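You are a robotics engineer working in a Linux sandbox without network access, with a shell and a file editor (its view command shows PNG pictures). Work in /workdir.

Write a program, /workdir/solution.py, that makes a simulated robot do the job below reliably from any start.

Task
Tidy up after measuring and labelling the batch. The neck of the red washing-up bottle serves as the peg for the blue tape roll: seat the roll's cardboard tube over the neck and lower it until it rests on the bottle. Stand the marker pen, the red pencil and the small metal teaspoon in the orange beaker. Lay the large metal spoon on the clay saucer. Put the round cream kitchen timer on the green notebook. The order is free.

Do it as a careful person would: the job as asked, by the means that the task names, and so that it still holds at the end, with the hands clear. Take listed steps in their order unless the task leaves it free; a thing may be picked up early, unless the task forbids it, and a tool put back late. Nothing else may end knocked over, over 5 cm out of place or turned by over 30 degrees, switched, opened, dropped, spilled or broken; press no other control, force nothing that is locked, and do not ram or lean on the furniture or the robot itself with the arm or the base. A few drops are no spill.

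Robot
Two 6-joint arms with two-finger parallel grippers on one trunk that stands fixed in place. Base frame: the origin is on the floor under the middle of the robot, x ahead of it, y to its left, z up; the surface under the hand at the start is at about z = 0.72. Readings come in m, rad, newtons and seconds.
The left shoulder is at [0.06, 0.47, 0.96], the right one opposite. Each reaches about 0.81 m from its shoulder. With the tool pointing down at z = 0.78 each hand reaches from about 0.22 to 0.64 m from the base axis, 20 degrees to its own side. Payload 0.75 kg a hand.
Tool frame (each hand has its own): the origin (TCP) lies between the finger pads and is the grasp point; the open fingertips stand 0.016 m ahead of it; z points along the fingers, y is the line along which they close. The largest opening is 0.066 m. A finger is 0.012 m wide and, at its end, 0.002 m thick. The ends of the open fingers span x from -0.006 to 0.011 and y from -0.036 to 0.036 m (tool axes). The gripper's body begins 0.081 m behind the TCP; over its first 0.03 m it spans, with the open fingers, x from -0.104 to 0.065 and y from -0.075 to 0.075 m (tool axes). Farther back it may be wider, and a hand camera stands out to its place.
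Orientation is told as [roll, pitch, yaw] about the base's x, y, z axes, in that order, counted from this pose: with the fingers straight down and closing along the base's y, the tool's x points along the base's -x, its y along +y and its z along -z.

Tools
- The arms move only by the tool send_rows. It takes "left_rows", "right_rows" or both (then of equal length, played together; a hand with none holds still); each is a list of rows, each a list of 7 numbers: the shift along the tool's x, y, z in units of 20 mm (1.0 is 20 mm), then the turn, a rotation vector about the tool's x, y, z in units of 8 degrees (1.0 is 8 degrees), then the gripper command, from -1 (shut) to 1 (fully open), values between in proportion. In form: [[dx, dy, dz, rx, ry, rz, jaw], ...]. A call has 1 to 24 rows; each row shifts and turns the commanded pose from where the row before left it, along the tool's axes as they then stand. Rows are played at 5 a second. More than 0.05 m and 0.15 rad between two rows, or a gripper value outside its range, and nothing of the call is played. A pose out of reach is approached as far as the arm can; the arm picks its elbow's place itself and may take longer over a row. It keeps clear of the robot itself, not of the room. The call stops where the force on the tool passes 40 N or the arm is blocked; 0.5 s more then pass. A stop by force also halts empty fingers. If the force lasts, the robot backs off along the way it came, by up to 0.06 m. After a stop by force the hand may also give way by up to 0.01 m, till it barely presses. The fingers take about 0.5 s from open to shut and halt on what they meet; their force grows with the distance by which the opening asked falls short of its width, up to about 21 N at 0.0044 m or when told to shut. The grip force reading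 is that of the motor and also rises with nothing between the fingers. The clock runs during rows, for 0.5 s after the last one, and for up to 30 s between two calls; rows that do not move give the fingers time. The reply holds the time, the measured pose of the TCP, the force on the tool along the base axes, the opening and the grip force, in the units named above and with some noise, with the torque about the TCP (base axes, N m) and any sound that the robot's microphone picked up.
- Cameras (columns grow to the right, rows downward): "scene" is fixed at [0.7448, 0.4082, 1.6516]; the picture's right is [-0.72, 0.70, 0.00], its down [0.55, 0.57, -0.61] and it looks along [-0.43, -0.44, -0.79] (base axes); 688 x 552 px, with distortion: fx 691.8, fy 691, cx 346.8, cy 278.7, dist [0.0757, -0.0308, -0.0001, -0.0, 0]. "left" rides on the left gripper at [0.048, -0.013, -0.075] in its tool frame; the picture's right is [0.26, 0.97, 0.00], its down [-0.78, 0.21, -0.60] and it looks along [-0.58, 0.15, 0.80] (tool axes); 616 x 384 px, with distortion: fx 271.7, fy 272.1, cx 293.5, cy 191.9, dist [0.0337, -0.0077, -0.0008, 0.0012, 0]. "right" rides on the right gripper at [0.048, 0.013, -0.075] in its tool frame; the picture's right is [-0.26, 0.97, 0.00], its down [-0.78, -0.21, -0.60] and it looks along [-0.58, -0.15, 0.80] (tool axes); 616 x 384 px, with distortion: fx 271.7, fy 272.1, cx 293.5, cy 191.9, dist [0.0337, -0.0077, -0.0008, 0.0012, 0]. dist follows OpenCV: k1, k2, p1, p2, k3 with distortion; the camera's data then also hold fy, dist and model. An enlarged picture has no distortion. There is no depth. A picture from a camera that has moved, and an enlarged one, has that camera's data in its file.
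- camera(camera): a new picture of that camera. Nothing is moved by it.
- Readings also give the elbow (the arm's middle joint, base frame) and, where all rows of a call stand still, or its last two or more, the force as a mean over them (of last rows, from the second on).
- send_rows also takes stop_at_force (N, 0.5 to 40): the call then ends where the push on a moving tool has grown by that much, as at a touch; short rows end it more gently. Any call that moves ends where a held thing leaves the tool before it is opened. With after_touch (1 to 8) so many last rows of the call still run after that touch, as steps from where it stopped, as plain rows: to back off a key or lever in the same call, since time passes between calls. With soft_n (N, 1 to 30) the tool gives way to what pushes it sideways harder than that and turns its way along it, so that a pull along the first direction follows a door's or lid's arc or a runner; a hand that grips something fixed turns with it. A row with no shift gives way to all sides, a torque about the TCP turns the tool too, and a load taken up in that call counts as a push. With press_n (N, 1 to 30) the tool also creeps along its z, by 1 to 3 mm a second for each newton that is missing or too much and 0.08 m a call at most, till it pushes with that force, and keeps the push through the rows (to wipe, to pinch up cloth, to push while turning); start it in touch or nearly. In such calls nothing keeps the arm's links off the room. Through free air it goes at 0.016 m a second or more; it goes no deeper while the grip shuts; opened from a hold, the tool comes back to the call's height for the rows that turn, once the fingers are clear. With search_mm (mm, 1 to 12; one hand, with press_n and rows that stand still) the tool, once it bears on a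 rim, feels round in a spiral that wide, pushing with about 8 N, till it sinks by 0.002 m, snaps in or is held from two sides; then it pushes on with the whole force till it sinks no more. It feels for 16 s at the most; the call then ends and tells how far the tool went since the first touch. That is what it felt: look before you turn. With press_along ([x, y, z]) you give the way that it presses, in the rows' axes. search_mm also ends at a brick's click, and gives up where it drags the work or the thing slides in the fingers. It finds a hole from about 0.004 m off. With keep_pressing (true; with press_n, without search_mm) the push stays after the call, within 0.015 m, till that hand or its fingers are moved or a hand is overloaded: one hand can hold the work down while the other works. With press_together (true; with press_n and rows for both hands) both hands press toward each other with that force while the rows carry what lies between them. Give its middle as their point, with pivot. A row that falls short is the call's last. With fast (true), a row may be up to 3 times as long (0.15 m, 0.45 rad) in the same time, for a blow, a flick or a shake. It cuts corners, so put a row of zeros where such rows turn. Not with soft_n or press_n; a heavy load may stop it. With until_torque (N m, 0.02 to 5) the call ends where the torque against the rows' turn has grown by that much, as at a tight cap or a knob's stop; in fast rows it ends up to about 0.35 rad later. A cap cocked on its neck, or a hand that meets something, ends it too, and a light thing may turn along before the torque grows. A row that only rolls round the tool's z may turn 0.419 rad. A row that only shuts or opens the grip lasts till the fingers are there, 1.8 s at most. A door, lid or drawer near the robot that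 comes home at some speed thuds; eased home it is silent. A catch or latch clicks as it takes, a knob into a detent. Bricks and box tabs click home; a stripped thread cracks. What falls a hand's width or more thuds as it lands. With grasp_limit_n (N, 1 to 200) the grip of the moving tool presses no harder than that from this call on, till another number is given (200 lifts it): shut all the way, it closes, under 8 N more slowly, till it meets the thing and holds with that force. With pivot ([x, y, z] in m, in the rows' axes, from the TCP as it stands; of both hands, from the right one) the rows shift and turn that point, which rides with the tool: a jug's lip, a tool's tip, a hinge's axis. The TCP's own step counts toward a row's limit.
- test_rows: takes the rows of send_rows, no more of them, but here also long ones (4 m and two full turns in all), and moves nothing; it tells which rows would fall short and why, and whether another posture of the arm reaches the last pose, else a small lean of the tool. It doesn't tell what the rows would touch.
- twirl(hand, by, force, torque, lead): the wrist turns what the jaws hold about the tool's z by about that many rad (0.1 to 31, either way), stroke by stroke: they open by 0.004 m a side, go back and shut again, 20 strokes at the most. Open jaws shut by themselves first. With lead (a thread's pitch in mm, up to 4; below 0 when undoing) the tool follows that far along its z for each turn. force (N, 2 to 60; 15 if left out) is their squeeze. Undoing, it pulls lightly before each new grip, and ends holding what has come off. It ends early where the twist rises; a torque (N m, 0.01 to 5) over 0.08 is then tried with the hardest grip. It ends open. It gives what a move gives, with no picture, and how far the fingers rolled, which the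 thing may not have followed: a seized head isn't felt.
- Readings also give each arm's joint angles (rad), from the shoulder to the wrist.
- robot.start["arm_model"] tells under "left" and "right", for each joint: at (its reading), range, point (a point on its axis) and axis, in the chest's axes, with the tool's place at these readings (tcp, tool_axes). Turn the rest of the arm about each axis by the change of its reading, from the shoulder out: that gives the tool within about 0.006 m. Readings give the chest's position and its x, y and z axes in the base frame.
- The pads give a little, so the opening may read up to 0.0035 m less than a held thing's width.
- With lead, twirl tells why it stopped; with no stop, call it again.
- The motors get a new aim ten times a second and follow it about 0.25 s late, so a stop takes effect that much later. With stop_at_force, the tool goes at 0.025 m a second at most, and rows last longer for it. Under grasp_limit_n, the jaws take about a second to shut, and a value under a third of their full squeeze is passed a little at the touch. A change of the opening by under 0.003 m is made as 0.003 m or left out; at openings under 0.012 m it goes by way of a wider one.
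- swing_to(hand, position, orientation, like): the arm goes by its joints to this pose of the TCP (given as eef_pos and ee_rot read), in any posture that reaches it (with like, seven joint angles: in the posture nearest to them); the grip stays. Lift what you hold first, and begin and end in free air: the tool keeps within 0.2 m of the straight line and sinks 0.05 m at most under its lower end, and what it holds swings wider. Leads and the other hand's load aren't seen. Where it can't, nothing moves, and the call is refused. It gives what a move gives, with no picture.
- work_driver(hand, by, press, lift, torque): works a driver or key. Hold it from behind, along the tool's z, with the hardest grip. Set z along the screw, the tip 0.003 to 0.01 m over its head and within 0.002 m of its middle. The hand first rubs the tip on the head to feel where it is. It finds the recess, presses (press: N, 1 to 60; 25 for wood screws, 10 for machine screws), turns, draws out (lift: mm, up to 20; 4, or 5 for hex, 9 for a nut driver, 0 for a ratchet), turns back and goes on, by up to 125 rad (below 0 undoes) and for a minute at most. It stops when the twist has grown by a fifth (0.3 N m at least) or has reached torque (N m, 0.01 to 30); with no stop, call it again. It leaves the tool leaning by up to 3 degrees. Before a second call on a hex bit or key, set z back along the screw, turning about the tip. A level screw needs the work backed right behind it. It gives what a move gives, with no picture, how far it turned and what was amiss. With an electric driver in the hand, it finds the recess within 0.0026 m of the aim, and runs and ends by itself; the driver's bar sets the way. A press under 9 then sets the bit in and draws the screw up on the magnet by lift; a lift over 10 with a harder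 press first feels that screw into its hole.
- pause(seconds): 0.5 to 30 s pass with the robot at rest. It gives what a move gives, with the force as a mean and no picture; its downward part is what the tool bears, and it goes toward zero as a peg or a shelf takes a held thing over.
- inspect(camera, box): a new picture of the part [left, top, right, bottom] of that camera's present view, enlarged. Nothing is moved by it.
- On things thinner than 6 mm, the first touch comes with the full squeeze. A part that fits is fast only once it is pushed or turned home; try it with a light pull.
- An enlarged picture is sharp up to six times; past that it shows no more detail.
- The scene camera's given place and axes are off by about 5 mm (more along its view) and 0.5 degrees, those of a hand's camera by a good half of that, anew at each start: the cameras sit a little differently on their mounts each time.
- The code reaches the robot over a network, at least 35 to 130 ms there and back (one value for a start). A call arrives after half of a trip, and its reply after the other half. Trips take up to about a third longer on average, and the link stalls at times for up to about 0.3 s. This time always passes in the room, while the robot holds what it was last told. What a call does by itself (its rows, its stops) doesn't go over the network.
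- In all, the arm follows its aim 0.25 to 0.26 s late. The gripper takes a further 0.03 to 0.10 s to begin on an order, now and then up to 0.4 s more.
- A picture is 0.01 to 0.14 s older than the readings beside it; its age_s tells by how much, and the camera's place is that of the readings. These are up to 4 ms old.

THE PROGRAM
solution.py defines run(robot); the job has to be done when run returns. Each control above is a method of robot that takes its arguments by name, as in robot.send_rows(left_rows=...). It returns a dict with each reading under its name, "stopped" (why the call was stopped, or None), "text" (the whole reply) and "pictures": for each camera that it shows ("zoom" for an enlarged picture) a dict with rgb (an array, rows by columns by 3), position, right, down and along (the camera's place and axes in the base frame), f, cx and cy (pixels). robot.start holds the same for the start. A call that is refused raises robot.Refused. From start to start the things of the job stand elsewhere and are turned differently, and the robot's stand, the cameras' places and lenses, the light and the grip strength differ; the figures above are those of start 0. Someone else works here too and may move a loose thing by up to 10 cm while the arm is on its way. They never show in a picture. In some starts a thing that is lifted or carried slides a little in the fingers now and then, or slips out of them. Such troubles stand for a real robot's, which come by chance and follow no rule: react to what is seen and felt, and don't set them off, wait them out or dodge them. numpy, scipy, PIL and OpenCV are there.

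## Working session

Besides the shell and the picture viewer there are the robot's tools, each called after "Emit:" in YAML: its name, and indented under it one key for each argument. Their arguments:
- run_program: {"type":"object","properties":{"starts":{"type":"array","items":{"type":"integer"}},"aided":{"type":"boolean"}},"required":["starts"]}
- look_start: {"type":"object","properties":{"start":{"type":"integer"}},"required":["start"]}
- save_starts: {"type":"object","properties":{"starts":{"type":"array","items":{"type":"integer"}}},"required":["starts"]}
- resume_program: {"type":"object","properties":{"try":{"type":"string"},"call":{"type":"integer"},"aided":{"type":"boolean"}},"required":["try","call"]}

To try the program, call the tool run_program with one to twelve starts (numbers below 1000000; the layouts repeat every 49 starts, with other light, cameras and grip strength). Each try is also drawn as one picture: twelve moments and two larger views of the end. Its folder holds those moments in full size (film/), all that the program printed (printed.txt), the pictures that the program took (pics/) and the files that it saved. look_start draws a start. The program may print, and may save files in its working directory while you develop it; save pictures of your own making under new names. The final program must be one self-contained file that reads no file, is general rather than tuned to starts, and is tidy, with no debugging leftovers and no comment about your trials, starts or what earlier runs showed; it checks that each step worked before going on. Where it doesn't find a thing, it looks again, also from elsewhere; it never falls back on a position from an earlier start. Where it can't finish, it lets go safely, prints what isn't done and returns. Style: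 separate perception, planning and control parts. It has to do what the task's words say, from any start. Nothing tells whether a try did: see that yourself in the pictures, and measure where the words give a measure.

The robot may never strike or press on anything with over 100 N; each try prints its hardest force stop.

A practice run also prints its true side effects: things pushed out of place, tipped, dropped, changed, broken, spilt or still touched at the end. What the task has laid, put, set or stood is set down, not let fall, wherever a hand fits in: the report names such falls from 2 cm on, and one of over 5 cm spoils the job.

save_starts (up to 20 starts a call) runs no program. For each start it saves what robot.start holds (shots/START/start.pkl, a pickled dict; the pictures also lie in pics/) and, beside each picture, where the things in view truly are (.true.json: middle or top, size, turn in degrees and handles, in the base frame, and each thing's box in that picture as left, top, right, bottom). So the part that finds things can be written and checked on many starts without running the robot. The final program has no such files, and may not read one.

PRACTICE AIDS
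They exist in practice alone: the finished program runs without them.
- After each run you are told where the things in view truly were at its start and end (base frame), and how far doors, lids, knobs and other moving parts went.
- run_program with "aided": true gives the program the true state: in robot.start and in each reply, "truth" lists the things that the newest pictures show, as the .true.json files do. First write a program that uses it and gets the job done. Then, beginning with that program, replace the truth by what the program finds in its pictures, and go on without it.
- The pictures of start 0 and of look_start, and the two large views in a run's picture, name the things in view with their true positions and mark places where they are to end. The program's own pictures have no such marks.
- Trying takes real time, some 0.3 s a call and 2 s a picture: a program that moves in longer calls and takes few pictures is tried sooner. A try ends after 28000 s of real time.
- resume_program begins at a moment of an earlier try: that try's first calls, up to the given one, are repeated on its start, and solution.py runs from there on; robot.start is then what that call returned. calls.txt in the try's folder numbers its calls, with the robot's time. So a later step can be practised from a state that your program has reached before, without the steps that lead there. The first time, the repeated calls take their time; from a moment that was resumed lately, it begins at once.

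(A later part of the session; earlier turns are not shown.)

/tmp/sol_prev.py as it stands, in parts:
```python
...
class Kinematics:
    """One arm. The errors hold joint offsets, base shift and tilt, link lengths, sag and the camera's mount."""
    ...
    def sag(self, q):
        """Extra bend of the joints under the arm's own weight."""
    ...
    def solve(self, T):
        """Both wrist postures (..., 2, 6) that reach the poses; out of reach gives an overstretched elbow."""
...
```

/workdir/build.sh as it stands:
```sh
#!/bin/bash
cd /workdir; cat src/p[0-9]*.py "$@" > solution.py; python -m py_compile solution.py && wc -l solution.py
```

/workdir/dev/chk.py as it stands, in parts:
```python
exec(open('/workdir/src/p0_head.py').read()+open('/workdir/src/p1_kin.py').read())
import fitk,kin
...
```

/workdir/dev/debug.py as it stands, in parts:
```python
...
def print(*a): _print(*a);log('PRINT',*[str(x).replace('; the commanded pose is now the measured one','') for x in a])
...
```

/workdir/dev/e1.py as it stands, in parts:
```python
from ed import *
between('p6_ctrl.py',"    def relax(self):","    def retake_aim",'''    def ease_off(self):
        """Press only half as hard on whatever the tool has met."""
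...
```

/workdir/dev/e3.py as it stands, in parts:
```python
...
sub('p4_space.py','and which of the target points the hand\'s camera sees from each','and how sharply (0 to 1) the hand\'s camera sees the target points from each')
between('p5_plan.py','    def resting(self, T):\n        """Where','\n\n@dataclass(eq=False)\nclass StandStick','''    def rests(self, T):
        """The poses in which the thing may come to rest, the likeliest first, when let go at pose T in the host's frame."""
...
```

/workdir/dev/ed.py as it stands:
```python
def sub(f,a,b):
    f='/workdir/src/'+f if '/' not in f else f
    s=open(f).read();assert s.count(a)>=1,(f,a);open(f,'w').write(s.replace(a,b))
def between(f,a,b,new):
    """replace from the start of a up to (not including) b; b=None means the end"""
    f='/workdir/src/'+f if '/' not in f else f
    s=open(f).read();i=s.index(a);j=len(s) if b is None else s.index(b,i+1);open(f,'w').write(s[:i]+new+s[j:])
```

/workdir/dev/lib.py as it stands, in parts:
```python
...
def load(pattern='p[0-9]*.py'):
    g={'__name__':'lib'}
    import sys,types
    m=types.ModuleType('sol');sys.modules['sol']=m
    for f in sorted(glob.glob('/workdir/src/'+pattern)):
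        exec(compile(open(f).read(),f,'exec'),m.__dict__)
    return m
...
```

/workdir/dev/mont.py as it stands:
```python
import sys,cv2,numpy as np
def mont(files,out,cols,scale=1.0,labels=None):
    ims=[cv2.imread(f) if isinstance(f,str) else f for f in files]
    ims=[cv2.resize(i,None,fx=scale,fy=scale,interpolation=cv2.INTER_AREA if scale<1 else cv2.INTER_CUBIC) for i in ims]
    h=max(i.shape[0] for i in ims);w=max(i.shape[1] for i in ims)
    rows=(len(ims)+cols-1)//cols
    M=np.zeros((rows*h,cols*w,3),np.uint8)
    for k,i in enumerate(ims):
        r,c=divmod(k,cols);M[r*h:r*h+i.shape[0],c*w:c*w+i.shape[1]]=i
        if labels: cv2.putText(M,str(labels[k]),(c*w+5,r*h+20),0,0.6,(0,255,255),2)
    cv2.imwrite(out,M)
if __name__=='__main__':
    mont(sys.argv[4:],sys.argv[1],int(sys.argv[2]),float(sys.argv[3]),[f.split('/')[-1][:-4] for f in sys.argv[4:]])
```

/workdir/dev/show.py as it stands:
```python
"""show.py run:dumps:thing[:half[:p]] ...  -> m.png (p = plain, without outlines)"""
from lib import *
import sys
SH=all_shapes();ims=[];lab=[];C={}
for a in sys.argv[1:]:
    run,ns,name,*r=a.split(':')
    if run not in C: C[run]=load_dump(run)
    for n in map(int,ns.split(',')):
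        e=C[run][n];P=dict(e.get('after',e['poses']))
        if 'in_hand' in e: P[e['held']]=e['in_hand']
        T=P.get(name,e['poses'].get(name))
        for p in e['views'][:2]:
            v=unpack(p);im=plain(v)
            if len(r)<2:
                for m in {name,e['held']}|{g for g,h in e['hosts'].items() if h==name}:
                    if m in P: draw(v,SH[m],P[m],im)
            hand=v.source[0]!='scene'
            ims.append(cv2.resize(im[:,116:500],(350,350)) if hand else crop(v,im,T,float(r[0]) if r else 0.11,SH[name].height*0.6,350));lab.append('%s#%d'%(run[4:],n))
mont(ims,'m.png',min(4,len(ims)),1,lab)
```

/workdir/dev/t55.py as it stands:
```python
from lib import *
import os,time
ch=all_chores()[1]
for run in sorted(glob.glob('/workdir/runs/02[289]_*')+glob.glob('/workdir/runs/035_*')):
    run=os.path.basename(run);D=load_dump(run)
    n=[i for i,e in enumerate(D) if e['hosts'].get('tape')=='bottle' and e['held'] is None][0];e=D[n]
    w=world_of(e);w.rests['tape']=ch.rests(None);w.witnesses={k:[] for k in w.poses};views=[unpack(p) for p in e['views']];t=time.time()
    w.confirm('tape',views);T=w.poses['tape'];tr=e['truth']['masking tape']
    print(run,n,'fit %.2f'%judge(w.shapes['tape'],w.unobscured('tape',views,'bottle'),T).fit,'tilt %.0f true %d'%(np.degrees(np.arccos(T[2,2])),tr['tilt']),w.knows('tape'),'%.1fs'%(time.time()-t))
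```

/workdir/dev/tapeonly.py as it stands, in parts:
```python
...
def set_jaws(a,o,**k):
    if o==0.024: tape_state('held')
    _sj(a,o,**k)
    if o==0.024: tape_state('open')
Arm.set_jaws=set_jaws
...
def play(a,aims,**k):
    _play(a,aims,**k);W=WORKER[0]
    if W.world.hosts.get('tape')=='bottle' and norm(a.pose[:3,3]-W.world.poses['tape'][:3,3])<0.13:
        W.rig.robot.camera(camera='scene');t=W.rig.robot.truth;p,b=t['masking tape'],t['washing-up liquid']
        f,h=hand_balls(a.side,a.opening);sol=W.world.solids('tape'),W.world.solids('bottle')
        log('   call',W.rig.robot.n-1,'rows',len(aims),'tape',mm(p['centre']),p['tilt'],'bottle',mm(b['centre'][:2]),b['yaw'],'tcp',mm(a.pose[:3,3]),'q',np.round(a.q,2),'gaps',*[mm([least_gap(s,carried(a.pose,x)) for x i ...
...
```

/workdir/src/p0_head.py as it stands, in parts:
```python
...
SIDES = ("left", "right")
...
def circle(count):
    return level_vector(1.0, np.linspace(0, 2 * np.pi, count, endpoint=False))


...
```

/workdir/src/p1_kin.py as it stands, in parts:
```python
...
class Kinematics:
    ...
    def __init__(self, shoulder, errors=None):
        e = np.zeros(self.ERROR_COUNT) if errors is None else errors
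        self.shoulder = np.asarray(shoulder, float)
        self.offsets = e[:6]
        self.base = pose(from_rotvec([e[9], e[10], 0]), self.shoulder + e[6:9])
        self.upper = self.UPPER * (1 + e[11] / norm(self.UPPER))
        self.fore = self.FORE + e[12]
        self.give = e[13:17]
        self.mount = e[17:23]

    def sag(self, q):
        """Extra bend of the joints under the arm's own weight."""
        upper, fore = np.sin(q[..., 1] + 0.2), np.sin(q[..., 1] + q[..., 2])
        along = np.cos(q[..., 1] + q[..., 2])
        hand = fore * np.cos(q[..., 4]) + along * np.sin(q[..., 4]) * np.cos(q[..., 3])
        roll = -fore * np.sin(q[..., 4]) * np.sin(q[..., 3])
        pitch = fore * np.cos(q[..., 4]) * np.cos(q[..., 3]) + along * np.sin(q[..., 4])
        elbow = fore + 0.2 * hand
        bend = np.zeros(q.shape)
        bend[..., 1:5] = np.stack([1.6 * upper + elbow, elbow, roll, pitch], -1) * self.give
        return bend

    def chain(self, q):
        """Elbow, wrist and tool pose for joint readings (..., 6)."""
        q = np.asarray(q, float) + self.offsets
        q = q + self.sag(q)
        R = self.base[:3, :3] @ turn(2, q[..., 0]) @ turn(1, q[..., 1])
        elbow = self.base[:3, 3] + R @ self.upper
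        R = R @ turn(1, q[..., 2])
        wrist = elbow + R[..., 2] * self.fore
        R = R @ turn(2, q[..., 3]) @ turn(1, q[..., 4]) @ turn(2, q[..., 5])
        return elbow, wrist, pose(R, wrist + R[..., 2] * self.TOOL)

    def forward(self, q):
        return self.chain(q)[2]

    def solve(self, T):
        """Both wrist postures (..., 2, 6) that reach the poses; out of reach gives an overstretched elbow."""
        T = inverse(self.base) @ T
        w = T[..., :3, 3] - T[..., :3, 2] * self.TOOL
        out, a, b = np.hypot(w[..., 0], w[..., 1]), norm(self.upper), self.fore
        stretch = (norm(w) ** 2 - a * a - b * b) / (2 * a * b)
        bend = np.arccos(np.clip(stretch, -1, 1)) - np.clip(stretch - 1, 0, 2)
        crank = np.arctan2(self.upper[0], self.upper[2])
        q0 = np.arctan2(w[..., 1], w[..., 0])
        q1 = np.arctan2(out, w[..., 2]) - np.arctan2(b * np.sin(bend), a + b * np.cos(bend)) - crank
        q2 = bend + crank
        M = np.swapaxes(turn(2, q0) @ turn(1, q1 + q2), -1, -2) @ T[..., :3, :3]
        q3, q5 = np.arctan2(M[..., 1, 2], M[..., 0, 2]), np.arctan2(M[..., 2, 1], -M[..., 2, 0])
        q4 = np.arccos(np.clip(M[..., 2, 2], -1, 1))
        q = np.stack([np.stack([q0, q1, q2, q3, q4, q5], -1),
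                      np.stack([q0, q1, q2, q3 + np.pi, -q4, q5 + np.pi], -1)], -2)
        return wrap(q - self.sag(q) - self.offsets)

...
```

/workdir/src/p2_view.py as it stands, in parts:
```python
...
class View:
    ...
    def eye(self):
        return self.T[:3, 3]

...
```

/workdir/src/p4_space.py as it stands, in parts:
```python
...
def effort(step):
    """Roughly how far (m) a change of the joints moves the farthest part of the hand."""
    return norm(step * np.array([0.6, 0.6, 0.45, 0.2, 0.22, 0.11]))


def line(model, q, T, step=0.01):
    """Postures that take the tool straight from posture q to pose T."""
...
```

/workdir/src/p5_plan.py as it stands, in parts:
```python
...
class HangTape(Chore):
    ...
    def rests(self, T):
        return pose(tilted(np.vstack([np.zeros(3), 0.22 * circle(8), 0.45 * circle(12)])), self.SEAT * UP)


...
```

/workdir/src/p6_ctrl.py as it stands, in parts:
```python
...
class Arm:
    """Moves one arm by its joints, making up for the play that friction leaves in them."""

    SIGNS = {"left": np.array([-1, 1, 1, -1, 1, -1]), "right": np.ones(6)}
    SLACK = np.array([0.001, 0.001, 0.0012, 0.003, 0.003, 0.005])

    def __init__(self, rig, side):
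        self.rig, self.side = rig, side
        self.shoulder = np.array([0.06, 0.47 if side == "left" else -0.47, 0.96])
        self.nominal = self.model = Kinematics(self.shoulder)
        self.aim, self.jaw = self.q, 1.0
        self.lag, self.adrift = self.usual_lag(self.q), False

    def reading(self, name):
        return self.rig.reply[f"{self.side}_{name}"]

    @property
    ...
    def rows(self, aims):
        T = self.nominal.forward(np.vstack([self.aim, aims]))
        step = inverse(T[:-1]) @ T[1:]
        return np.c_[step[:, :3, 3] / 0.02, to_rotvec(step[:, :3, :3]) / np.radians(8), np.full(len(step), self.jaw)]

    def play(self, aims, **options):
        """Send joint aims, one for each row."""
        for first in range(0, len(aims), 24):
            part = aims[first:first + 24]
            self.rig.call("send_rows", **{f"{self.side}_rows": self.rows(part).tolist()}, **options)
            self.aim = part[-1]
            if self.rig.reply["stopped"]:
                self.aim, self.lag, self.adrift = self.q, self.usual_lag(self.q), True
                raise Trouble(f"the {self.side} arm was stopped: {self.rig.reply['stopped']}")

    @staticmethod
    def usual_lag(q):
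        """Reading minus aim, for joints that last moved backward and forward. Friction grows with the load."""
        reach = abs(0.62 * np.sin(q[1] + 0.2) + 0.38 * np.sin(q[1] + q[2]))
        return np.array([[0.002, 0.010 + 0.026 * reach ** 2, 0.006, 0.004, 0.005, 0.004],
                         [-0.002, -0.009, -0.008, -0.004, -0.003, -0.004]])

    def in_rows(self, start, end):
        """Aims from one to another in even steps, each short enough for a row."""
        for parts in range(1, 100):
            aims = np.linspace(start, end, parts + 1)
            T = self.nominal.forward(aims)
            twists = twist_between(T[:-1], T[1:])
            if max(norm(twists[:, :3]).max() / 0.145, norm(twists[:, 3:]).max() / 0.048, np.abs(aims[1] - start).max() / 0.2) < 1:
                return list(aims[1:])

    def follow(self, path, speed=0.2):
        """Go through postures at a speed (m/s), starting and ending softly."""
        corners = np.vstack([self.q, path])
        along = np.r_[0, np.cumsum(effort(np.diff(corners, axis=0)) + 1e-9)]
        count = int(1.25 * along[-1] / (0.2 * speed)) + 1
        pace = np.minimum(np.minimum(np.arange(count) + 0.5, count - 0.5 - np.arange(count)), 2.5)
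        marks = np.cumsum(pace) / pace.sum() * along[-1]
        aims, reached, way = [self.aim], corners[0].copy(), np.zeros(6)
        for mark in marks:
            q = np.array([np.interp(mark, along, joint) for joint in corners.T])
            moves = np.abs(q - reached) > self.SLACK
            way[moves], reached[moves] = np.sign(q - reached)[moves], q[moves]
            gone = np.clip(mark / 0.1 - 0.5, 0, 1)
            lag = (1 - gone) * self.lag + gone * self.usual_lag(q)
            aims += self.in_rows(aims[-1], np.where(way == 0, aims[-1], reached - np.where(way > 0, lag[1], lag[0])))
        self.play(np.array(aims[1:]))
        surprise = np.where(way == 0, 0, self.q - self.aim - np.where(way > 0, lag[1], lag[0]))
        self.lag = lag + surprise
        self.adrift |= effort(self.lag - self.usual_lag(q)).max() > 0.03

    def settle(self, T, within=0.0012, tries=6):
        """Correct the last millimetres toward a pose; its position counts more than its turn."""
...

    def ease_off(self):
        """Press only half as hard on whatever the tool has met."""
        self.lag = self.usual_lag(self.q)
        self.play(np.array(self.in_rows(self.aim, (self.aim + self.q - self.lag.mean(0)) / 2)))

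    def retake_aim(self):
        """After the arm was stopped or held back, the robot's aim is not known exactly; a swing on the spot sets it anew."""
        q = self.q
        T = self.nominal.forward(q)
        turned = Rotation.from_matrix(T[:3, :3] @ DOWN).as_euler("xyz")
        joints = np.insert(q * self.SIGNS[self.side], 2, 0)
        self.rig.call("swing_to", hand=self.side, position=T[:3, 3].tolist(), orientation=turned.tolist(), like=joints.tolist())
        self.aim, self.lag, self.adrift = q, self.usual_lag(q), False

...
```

View /workdir/dev/m.png

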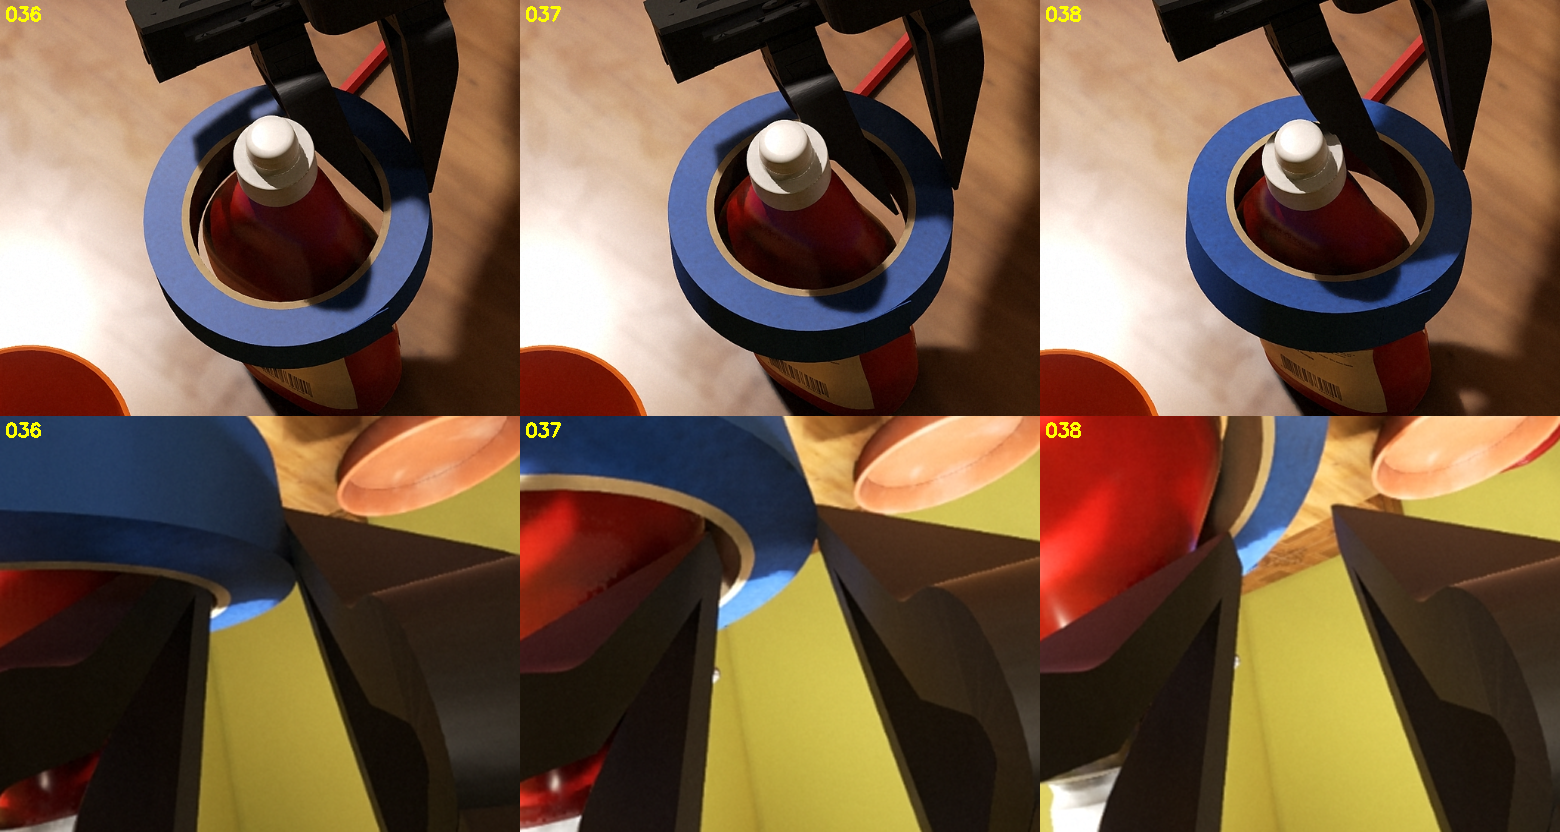

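```bash
cd /workdir/dev && cat > t57.py <<'E'
from lib import *
import sys
runs=sorted(glob.glob('/workdir/runs/%s/lags.pkl'%sys.argv[1]));j=int(sys.argv[2]);lo,hi=(-0.03,0.07) if j==1 else (-0.03,0.03)
W,H=290,330;rows=[]
px=lambda x,y:(int((x+0.15)/1.2*W),int((hi-y)/(hi-lo)*H))
for side in SIDES:
  row=[]
  for f in runs:
    im=np.full((H,W,3),255,np.uint8)
    for y in np.arange(lo,hi,0.01): cv2.line(im,px(-1,y),px(2,y),(0,0,0) if abs(y)<1e-6 else (220,220,220))
    for x in (0,0.5,1): cv2.line(im,px(x,lo),px(x,hi),(200,200,200))
    if j==1: cv2.polylines(im,[np.array([px(r,0.01+0.026*r*r) for r in np.linspace(0,1,20)])],False,(0,0,0))
    for e in pickle.load(open(f,'rb')):
        d=e['q'][j]-e['q0'][j]
        if abs(d)<0.004 or e['stopped'] or e['side']!=side: continue
        q=e['q'];reach=0.62*np.sin(q[1]+0.2)+0.38*np.sin(q[1]+q[2])
        cv2.circle(im,px(reach,(q-e['aims'][-1])[j]),3,((0,0,255) if abs(d)<0.06 else (255,0,255)) if d<0 else ((255,0,0) if abs(d)<0.06 else (200,200,0)),-1 if e['held'] else 1,cv2.LINE_AA)
    cv2.putText(im,f.split('/')[-2][4:]+side,(5,15),0,0.5,(0,0,0));row.append(im)
  rows.append(np.hstack(row))
cv2.imwrite('m.png',np.vstack(rows))
E
python t57.py '041*' 1
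```

```text
(no output)
```

View /workdir/dev/m.png

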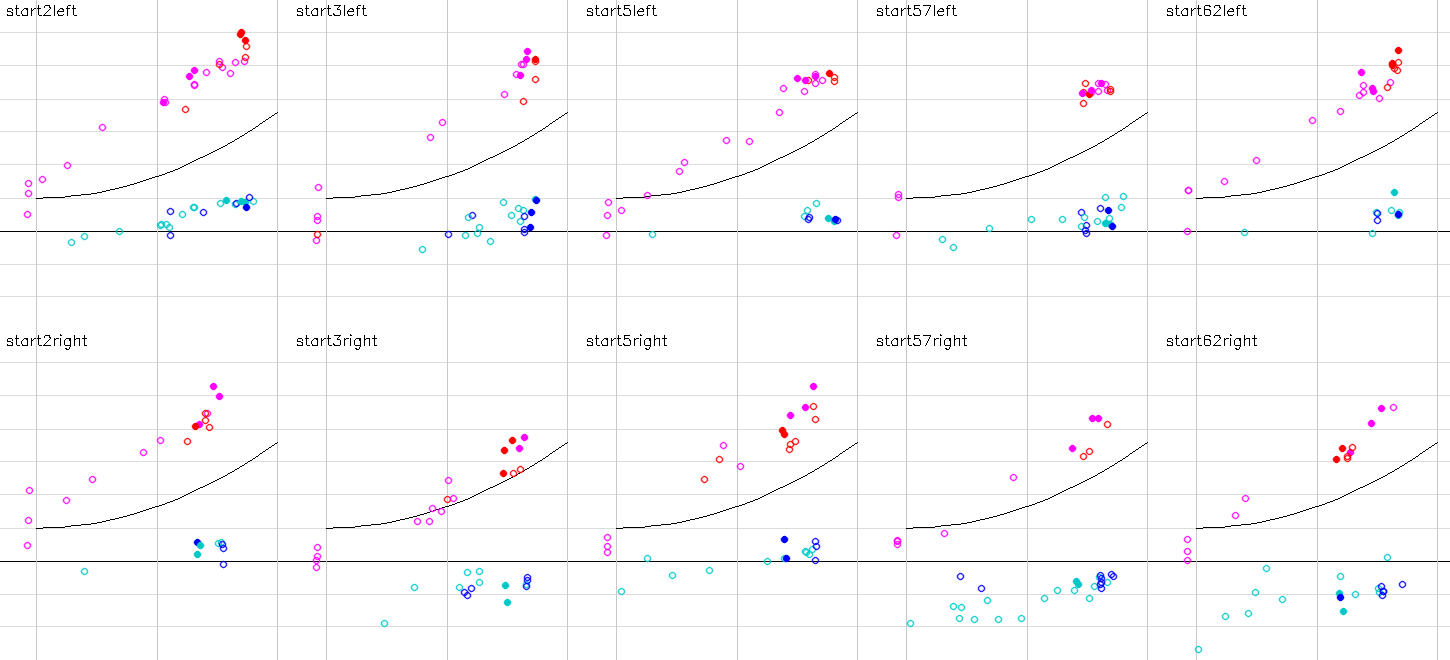

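```bash
cd /workdir/dev && cat > t58.py <<'E'
from lib import *
import sys
K=Kinematics([0,0,0]);K.give=np.ones(4)
G=[]
for f in sorted(glob.glob('/workdir/runs/%s/lags.pkl'%sys.argv[1])):
    L=pickle.load(open(f,'rb'))
    for side in SIDES: G.append([e for e in L if e['side']==side and not e['stopped']])
for j in range(6):
    S_=[]
    for g,E in enumerate(G):
        for e in E:
            d=e['q'][j]-e['q0'][j];da=e['aims'][-1][j]-(e['aims'][-2][j] if len(e['aims'])>1 else e['aim0'][j])
            if abs(d)<0.012 or d*da<0 or (e['q'][1]<-0.85 and abs(d)<0.1): continue
            S_.append((g,np.sign(d),K.sag(e['q'])[j],(e['q']-e['aims'][-1])[j],Arm.usual_lag(e['q'])[int(d>0),j],e['held'] is not None))
    g,w,l,y,old,held=np.array(S_,float).T
    X=np.c_[1+0*w,l,-w,-w*abs(l)];c=np.linalg.lstsq(X,y,rcond=None)[0];r=y-X@c
    per=np.array([np.linalg.solve(X[g==k].T@X[g==k]+0.5*np.eye(4),X[g==k].T@r[g==k]) for k in range(len(G))])
    r2=r-(X*per[g.astype(int)]).sum(1)
    print(j,len(y),'load %.1f..%.1f'%(l.min(),l.max()),'coef',np.round(c*1000,1),'spread',np.round(per.std(0)*1000,1),'rms old %.1f fixed %.1f own %.1f'%tuple(1000*np.sqrt(np.mean(np.square(v))) for v in (y-old,r,r2)),'held %.1f'%(1000*r2[held>0].mean()))
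E
python t58.py '041*'
```

```text
0 256 load 0.0..0.0 coef [-0.1  0.   0.4  0. ] spread [3.8 0.  2.  0. ] rms old 12.7 fixed 12.6 own 11.8 held -0.1
1 315 load -0.0..2.5 coef [-4.3 13.2 10.3  5.5] spread [3.6 1.  2.1 0.7] rms old 13.8 fixed 5.6 own 3.1 held 1.2
2 292 load 0.4..1.2 coef [-6.8 12.7  8.9 -2.2] spread [6.  4.3 2.7 2.7] rms old 9.1 fixed 6.5 own 4.7 held 1.5
3 278 load -0.8..0.9 coef [ 1.   7.5  3.3 -0.5] spread [5.6 8.1 2.3 3.5] rms old 9.2 fixed 8.6 own 6.8 held -0.3
4 293 load -0.7..0.8 coef [-0.1  3.5  3.8  0.7] spread [1.6 3.2 0.8 1.9] rms old 4.9 fixed 4.5 own 3.7 held -0.2
5 302 load 0.0..0.0 coef [-0.1  0.   1.7  0. ] spread [3.8 0.  1.4 0. ] rms old 12.5 fixed 12.3 own 11.6 held 0.7
```

```bash
cd /workdir/dev && python - <<'E'
from lib import *
L=pickle.load(open('/workdir/runs/041_start62/lags.pkl','rb'))
for e in [e for e in L if e['side']=='left'][:60]:
    print(e['call'],len(e['aims']),'q',np.round(e['q'],1),'d',np.round(e['q']-e['q0'],2),'lag',np.round(1000*(e['q']-e['aims'][-1])).astype(int),e['held'] or '')
E
```

```text
2 25 q [ 0.1 -0.9  2.2 -0.   1.6  0.1] d [ 1.14 -1.33  1.24 -0.03 -0.16  1.13] lag [ 63   0   1 -35   2  56] 
13 16 q [-0.4 -0.5  2.3  0.2  0.8  1.2] d [-0.47  0.44  0.1   0.25 -0.8   1.1 ] lag [ 5  0 -3 -8  6  1] 
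16 38 q [-1.   0.7  1.4 -1.9  0.4 -0.2] d [-0.59  1.16 -0.89 -2.09 -0.43 -1.33] lag [ 1  6 12 15 -1 -5] 
18 16 q [-1.4  0.6  1.5 -1.6 -1.2 -1. ] d [-0.41 -0.13  0.1   0.29 -1.57 -0.85] lag [ 2 40  7 -6 10 -5] 
21 27 q [-1.3  0.6  1.   0.5  1.1 -1. ] d [ 0.09  0.07 -0.55  2.1   2.29  0.05] lag [ 0  6 24 -6 -8  1] 
23 8 q [-1.2  0.6  1.1  0.1  1.6 -1.4] d [ 0.13 -0.09  0.1  -0.44  0.47 -0.38] lag [-3 45 -7  6 -4  6] 
25 8 q [-1.2  0.5  1.2 -0.1  0.8 -1.7] d [-0.01 -0.02  0.09 -0.15 -0.76 -0.32] lag [ 2 43  3 -2 10  9] 
27 8 q [-1.2  0.4  1.6  0.2  0.2 -2.5] d [-0.02 -0.14  0.44  0.26 -0.61 -0.85] lag [  3  42   0 -34  11  35] 
29 13 q [-1.3  0.3  1.5  0.3  0.6 -0.8] d [-0.03 -0.07 -0.09  0.09  0.41  1.68] lag [ 2 41 17 -4 -2  2] 
31 24 q [ 0.  -0.9  2.2 -0.   1.6  0. ] d [ 1.26 -1.22  0.68 -0.28  1.    0.85] lag [-1 12 -7  1  1 -1] 
111 25 q [-0.5  0.7  1.7 -1.   1.2  2.4] d [-0.53  1.62 -0.46 -1.   -0.4   2.37] lag [ 4 -1 18  9  0 -5] 
114 2 q [-0.5  0.7  1.7 -1.   1.2  2.4] d [-0.  0. -0. -0. -0.  0.] lag [ 2  2 14  8  0 -5] 
115 5 q [-0.5  0.8  1.7 -1.   1.2  2.4] d [ 0.    0.08 -0.03 -0.03 -0.02  0.06] lag [ 2  5 10  7  5 -5] 
118 4 q [-0.5  0.8  1.7 -1.1  1.2  2.5] d [ 0.    0.05 -0.01 -0.02 -0.02  0.04] lag [ 6  5 10  2  2  2] 
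119 2 q [-0.5  0.9  1.7 -1.1  1.2  2.5] d [-0.    0.02 -0.   -0.   -0.01  0.01] lag [ 5  3 17 -1  1  2] 
120 1 q [-0.5  0.9  1.7 -1.1  1.2  2.5] d [-0.  0. -0.  0. -0.  0.] lag [ 2  6  8  0 -1  4] 
121 2 q [-0.5  0.9  1.7 -1.1  1.2  2.5] d [-0.  0. -0. -0. -0. -0.] lag [ 2  6  7 -1 -2  3] 
122 2 q [-0.5  0.9  1.7 -1.1  1.2  2.5] d [ 0.  0. -0. -0.  0. -0.] lag [ 2  7  7 -3  0  3] 
123 7 q [-0.5  0.7  1.7 -1.   1.2  2.4] d [ 0.   -0.11  0.05  0.04  0.04 -0.09] lag [ 3 42  1  0 -4  3] tape
124 4 q [-0.6  0.6  1.7 -0.9  1.1  2.2] d [-0.06 -0.14 -0.05  0.07 -0.12 -0.25] lag [ 6 43 17  0  5  9] tape
125 9 q [-0.8  0.3  1.5 -0.6  0.6  1.3] d [-0.19 -0.27 -0.2   0.33 -0.45 -0.82] lag [  6  48  16 -10   9  14] tape
126 8 q [-0.7  0.6  1.2 -0.5  0.5  0.6] d [ 0.05  0.28 -0.3   0.14 -0.13 -0.72] lag [-2 12  9  2 12 -5] tape
129 2 q [-0.7  0.6  1.2 -0.5  0.5  0.7] d [ 0.01 -0.02  0.01 -0.06 -0.03  0.06] lag [-1 51  5 -2  5  0] tape
130 1 q [-0.7  0.6  1.2 -0.5  0.5  0.7] d [ 0. -0. -0. -0.  0.  0.] lag [ 2 50 19 -5  6  5] tape
131 1 q [-0.7  0.6  1.2 -0.5  0.5  0.7] d [-0.    0.   -0.    0.01  0.   -0.  ] lag [ 3 13 16  1  6  1] tape
132 10 q [-0.7  0.7  1.3 -0.9  0.3  1. ] d [-0.    0.13  0.11 -0.34 -0.16  0.37] lag [  0   5   7  12   1 -12] tape
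133 1 q [-0.7  0.7  1.3 -0.9  0.3  1. ] d [ 0.    0.   -0.01 -0.    0.    0.  ] lag [ 0 52 17 11  4 -8] tape
134 1 q [-0.7  0.7  1.3 -0.9  0.3  1. ] d [ 0.   -0.01 -0.    0.   -0.   -0.  ] lag [-2 55  0 11  4 -9] tape
137 9 q [-0.7  0.8  1.3 -1.1  0.3  1.2] d [-0.    0.03  0.02 -0.2  -0.03  0.2 ] lag [ 2  5  4  0  5 -3] tape
138 1 q [-0.7  0.8  1.3 -1.1  0.3  1.2] d [ 0.    0.    0.   -0.01  0.    0.01] lag [ 1  8  3 -5  4  5] tape
140 2 q [-0.7  0.8  1.3 -1.1  0.3  1.2] d [ 0.  0.  0. -0. -0.  0.] lag [ 2  8  4 -9  4  7] 
143 6 q [-0.7  0.7  1.3 -0.9  0.3  1. ] d [-0.   -0.02 -0.01  0.23  0.03 -0.23] lag [ 2 51 13  4 -1 -2] 
145 2 q [-0.7  0.7  1.3 -0.9  0.3  1. ] d [-0.   -0.03 -0.   -0.01  0.    0.01] lag [ 1 48 16 -5  2  6] 
147 5 q [-0.8  0.7  1.3 -0.7  0.3  0.9] d [-0.05 -0.04  0.02  0.12 -0.03 -0.15] lag [  5  49   3 -24   4  27] 
149 5 q [-0.7  0.3  1.5 -0.6  0.5  0.8] d [ 0.07 -0.33  0.15  0.1   0.17 -0.12] lag [ 0 44 -3  0  3  9] 
150 4 q [-0.5  0.2  1.6 -0.5  0.7  0.6] d [ 0.2  -0.19  0.09  0.13  0.19 -0.13] lag [-4 36 -1  4 -1  0] 
151 4 q [-0.3 -0.   1.7 -0.6  0.9  0.6] d [ 0.18 -0.2   0.09 -0.07  0.3  -0.01] lag [-2 34 -2  5 -6  3] 
152 6 q [-0.2 -0.4  1.9 -0.2  1.2  0.3] d [ 0.11 -0.38  0.25  0.4   0.24 -0.31] lag [ 4 21 -3 -5 -2 14] 
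153 4 q [-0.1 -0.6  2.  -0.1  1.3  0.2] d [ 0.09 -0.22  0.12  0.05  0.14 -0.11] lag [ 6 15  2 -7 -8 15] 
154 6 q [ 0.  -0.9  2.2 -0.   1.6  0. ] d [ 0.15 -0.27  0.17  0.13  0.27 -0.19] lag [14 12 -6 -9 -3 17] 
155 2 q [ 0.  -0.9  2.2 -0.   1.6  0. ] d [ 0.  0.  0. -0.  0. -0.] lag [ 17  13  -6 -11   0  13] 
```

```bash
cd /workdir/dev && cat > t58.py <<'E'
from lib import *
import sys
K=Kinematics([0,0,0]);K.give=np.ones(4)
G=[]
for f in sorted(glob.glob('/workdir/runs/%s/lags.pkl'%sys.argv[1])):
    L=pickle.load(open(f,'rb'))
    for side in SIDES: G.append([e for e in L if e['side']==side and not e['stopped']])
for j in range(6):
    S_=[]
    for g,E in enumerate(G):
        for e in E:
            d=e['q'][j]-e['q0'][j];da=e['aims'][-1][j]-(e['aims'][-2][j] if len(e['aims'])>1 else e['aim0'][j])
            if abs(d)<0.012 or d*da<0: continue
            good=e['q'][1]>-0.3 and (abs(e['q'][4])>0.5 or j not in(3,5))
            S_.append((g,np.sign(d),K.sag(e['q'])[j],(e['q']-e['aims'][-1])[j],good,effort(e['q']-e['q0'])))
    g,w,l,y,good,far=np.array(S_,float).T;good=good>0
    X=np.c_[l,-w,-w*abs(l)*(j==1)];c=least_squares(lambda c:np.r_[(X@c-y)[good]*1000,c],np.zeros(3),loss='soft_l1',f_scale=3).x;r=y-X@c
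    out=[]
    for gain,sep,only in ((0,0,0),(0.2,0,0),(0.3,0,0),(0.3,1,0),(0.3,0,1),(0.3,1,1),(0.5,1,1)):
        err=[]
        for k in range(len(G)):
            b=np.zeros(2)
            for i in np.flatnonzero(g==k):
                n=int(w[i]>0)*sep;e=r[i]-b[n]
                if good[i] and far[i]>0: err.append(e)
                if far[i]>0.08 and (good[i] or not only): b[n]+=gain*np.clip(e,-0.01,0.01)
        out.append('%.1f'%(1000*np.std(err)))
    print(j,good.sum(),'droop,friction,growth',np.round(c*1000,1),'rms',*out)
E
python t58.py '041*'
```

```text
0 193 droop,friction,growth [0.  2.8 0. ] rms 2.7 2.5 2.6 2.8 2.3 2.4 2.4
1 249 droop,friction,growth [11.4 11.7  4.6] rms 5.6 3.7 3.7 3.7 3.8 3.7 3.6
2 228 droop,friction,growth [5.8 7.1 0. ] rms 7.2 5.5 5.3 5.8 5.3 5.9 5.9
3 183 droop,friction,growth [8.4 3.2 0. ] rms 5.6 5.2 5.3 5.6 5.4 5.8 5.9
4 236 droop,friction,growth [4. 4. 0.] rms 4.6 4.3 4.3 4.4 4.3 4.3 4.5
5 191 droop,friction,growth [0.  3.3 0. ] rms 4.9 4.9 5.1 5.1 4.9 4.9 5.0
```

```bash
cd /workdir/dev && python - <<'E'
from ed import *
sub('p1_kin.py','self.give = e[13:17]','self.give = np.r_[0, e[13:17], 0]')
between('p1_kin.py','    def sag(self, q):','    def chain','''    @staticmethod
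    def loads(q):
        """How hard the arm's own weight bears on each joint, in arbitrary units."""
        upper, fore = np.sin(q[..., 1] + 0.2), np.sin(q[..., 1] + q[..., 2])
        along = np.cos(q[..., 1] + q[..., 2])
        hand = fore * np.cos(q[..., 4]) + along * np.sin(q[..., 4]) * np.cos(q[..., 3])
        roll = -fore * np.sin(q[..., 4]) * np.sin(q[..., 3])
        pitch = fore * np.cos(q[..., 4]) * np.cos(q[..., 3]) + along * np.sin(q[..., 4])
        elbow = fore + 0.2 * hand
        return np.stack([0 * elbow, 1.6 * upper + elbow, elbow, roll, pitch, 0 * elbow], -1)

''')
sub('p1_kin.py','q = q + self.sag(q)','q = q + self.give * self.loads(q)')
sub('p1_kin.py','q - self.sag(q) - self.offsets','q - self.give * self.loads(q) - self.offsets')
sub('p6_ctrl.py','''    SLACK = np.array([0.001, 0.001, 0.0012, 0.003, 0.003, 0.005])
''','''    SLACK = np.array([0.001, 0.001, 0.0012, 0.003, 0.003, 0.005])
    FRICTION = np.array([0.0025, 0.0117, 0.007, 0.0035, 0.004, 0.0035])
    FRICTION_BY_LOAD = np.array([0, 0.0046, 0, 0, 0, 0])
    DROOP_BY_LOAD = np.array([0, 0.0114, 0.0058, 0.0084, 0.004, 0])
''')
sub('p6_ctrl.py','self.aim, self.jaw = self.q, 1.0\n','self.aim, self.jaw, self.bias = self.q, 1.0, np.zeros(6)\n')
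between('p6_ctrl.py','    @staticmethod\n    def usual_lag','    def in_rows','''    def usual_lag(self, q):
        """Reading minus aim, for joints that last moved backward and forward. The bias is learnt on longer moves."""
        loads = Kinematics.loads(q)
        return self.bias + self.DROOP_BY_LOAD * loads + np.outer([1, -1], self.FRICTION + self.FRICTION_BY_LOAD * np.abs(loads))

''')
sub('p6_ctrl.py','''        self.adrift |= effort(self.lag - self.usual_lag(q)).max() > 0.03
''','''        self.adrift |= effort(self.lag - self.usual_lag(q)).max() > 0.03
        self.bias += 0.3 * gone * np.clip(surprise, -0.01, 0.01)
''')
between('p6_ctrl.py','    def ease_off','    def retake_aim','''    def ease_off(self):
        """Stay on whatever the tool has met, but press no more than friction takes up."""
        self.lag = self.usual_lag(self.q)
        self.play(np.array(self.in_rows(self.aim, self.q - np.clip(self.q - self.aim, self.lag[1], self.lag[0]))))

''')
E
grep -n "sag" ../src/*.py; python show.py 041_start3:11:tape:0.11:p 041_start3:11,12:tape:0.11
```

```text
../src/p1_kin.py:12:    """One arm. The errors hold joint offsets, base shift and tilt, link lengths, sag and the camera's mount."""
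```

View /workdir/dev/m.png

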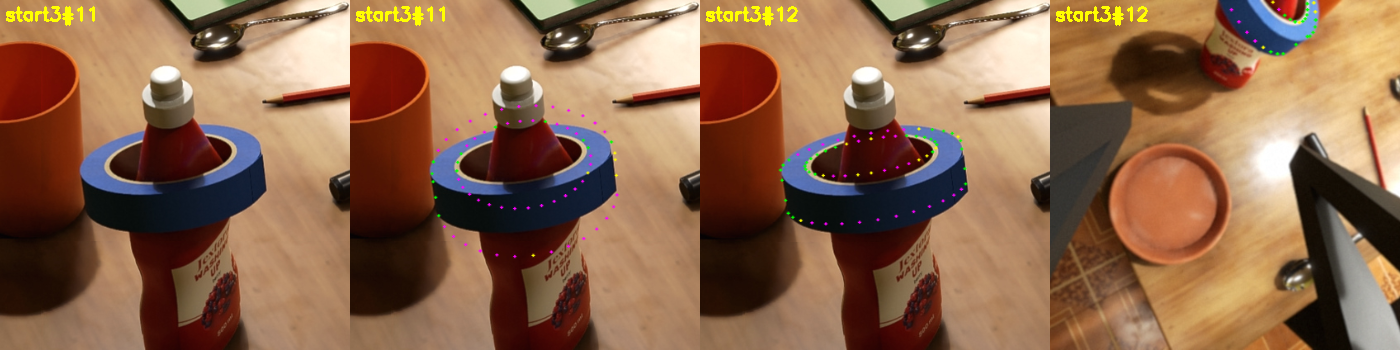

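```bash
cd /workdir/dev && python - <<'E'
from ed import *
sub('p5_plan.py','np.vstack([np.zeros(3), 0.22 * circle(8), 0.45 * circle(12)])','np.vstack([0.11 * k * circle(max(6 * k, 1)) for k in range(6)])')
s=open('t55.py').read().replace("+glob.glob('/workdir/runs/035_*')","+glob.glob('/workdir/runs/035_*')+glob.glob('/workdir/runs/04[01]_*')").replace('np.arccos(T[2,2])','np.arccos(min(T[2,2],1))')
open('t55.py','w').write(s)
E
python t55.py | awk '{print $1,$4,$6,$8,$9,$10}' | paste - - -
```

```text
022_start15 0.90 13 10 True 1.0s	022_start16 0.87 6 8 True 0.9s	022_start2 0.83 13 12 True 0.8s
022_start3 0.80 13 11 True 0.9s	022_start5 0.90 32 30 True 1.0s	028_start18 0.91 6 8 True 1.0s
028_start19 0.92 6 4 True 0.9s	028_start53 0.87 6 7 True 0.9s	028_start54 0.81 0 2 True 0.9s
028_start55 0.84 0 3 True 1.0s	029_start57 0.83 19 19 True 1.0s	029_start61 0.91 13 10 True 1.0s
029_start62 0.86 13 11 True 0.9s	029_start66 0.90 0 2 True 0.9s	029_start68 0.89 6 4 True 0.9s
035_start20 0.92 6 5 True 1.1s	035_start21 0.92 0 3 True 1.1s	035_start22 0.92 32 29 True 1.0s
035_start23 0.86 13 10 True 1.1s	035_start57 0.84 19 19 True 1.0s	040_start2 0.85 19 17 True 1.0s
040_start5 0.91 13 15 True 1.2s	041_start2 0.80 6 7 True 1.0s	041_start3 0.80 19 19 True 1.1s
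041_start5 0.91 6 5 True 1.2s	041_start57 0.81 6 7 True 1.1s	041_start62 0.83 0 1 True 1.1s
```

```bash
cd /workdir && sed -i '/^_ac=/d;/^def all_chores/d' dev/tapeonly.py && sed -i "s/if o==0.024: tape_state('held')/mine=o==0.024 and WORKER[0].world.hosts.get('tape')=='bottle' and not WORKER[0].world.witnesses['tape']\n    if mine: tape_state('held')/; s/if o==0.024: tape_state('open')/if mine: tape_state('open')/; s/if W.world.hosts.get('tape')=='bottle' and norm/if W.world.hosts.get('tape')=='bottle' and not W.world.witnesses['tape'] and norm/" dev/tapeonly.py && mv dev/tapeonly.py dev/tapelog.py && cat dev/tapelog.py | cut -c1-140 && ./build.sh dev/debug.py dev/tapelog.py
```

```text
_sj=Arm.set_jaws;_sl=Worker.slide
def tape_state(tag):
    W=WORKER[0];W.rig.robot.camera(camera='scene');t=W.rig.robot.truth;a,b=t['masking tape'],t['washing-up liquid']
    o=np.subtract(a['centre'],b['centre'])@turn(2,np.radians(b['yaw']));arm=min(W.arms,key=lambda x:norm(x.pose[:3,3]-a['centre']))
    g=(arm.pose[:3,3]-b['centre'])@turn(2,np.radians(b['yaw']))
    log('TAPE',tag,'wide %.1f to-hand %.1f z %.0f tilt %d btilt %d w %.1f'%(1000*o[0],1000*o[1]*np.sign(g[1]),1000*a['centre'][2],a['tilt'],
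def set_jaws(a,o,**k):
    mine=o==0.024 and WORKER[0].world.hosts.get('tape')=='bottle' and not WORKER[0].world.witnesses['tape']
    if mine: tape_state('held')
    _sj(a,o,**k)
    if mine: tape_state('open')
Arm.set_jaws=set_jaws
_work=Worker.work
def work(w): _work(w);tape_state('end ')
Worker.work=work
_play=Arm.play
def play(a,aims,**k):
    _play(a,aims,**k);W=WORKER[0]
    if W.world.hosts.get('tape')=='bottle' and not W.world.witnesses['tape'] and norm(a.pose[:3,3]-W.world.poses['tape'][:3,3])<0.13:
        W.rig.robot.camera(camera='scene');t=W.rig.robot.truth;p,b=t['masking tape'],t['washing-up liquid']
        f,h=hand_balls(a.side,a.opening);sol=W.world.solids('tape'),W.world.solids('bottle')
        log('   call',W.rig.robot.n-1,'rows',len(aims),'tape',mm(p['centre']),p['tilt'],'bottle',mm(b['centre'][:2]),b['yaw'],'tcp',mm(a.pos
Arm.play=play
2227 solution.py
```

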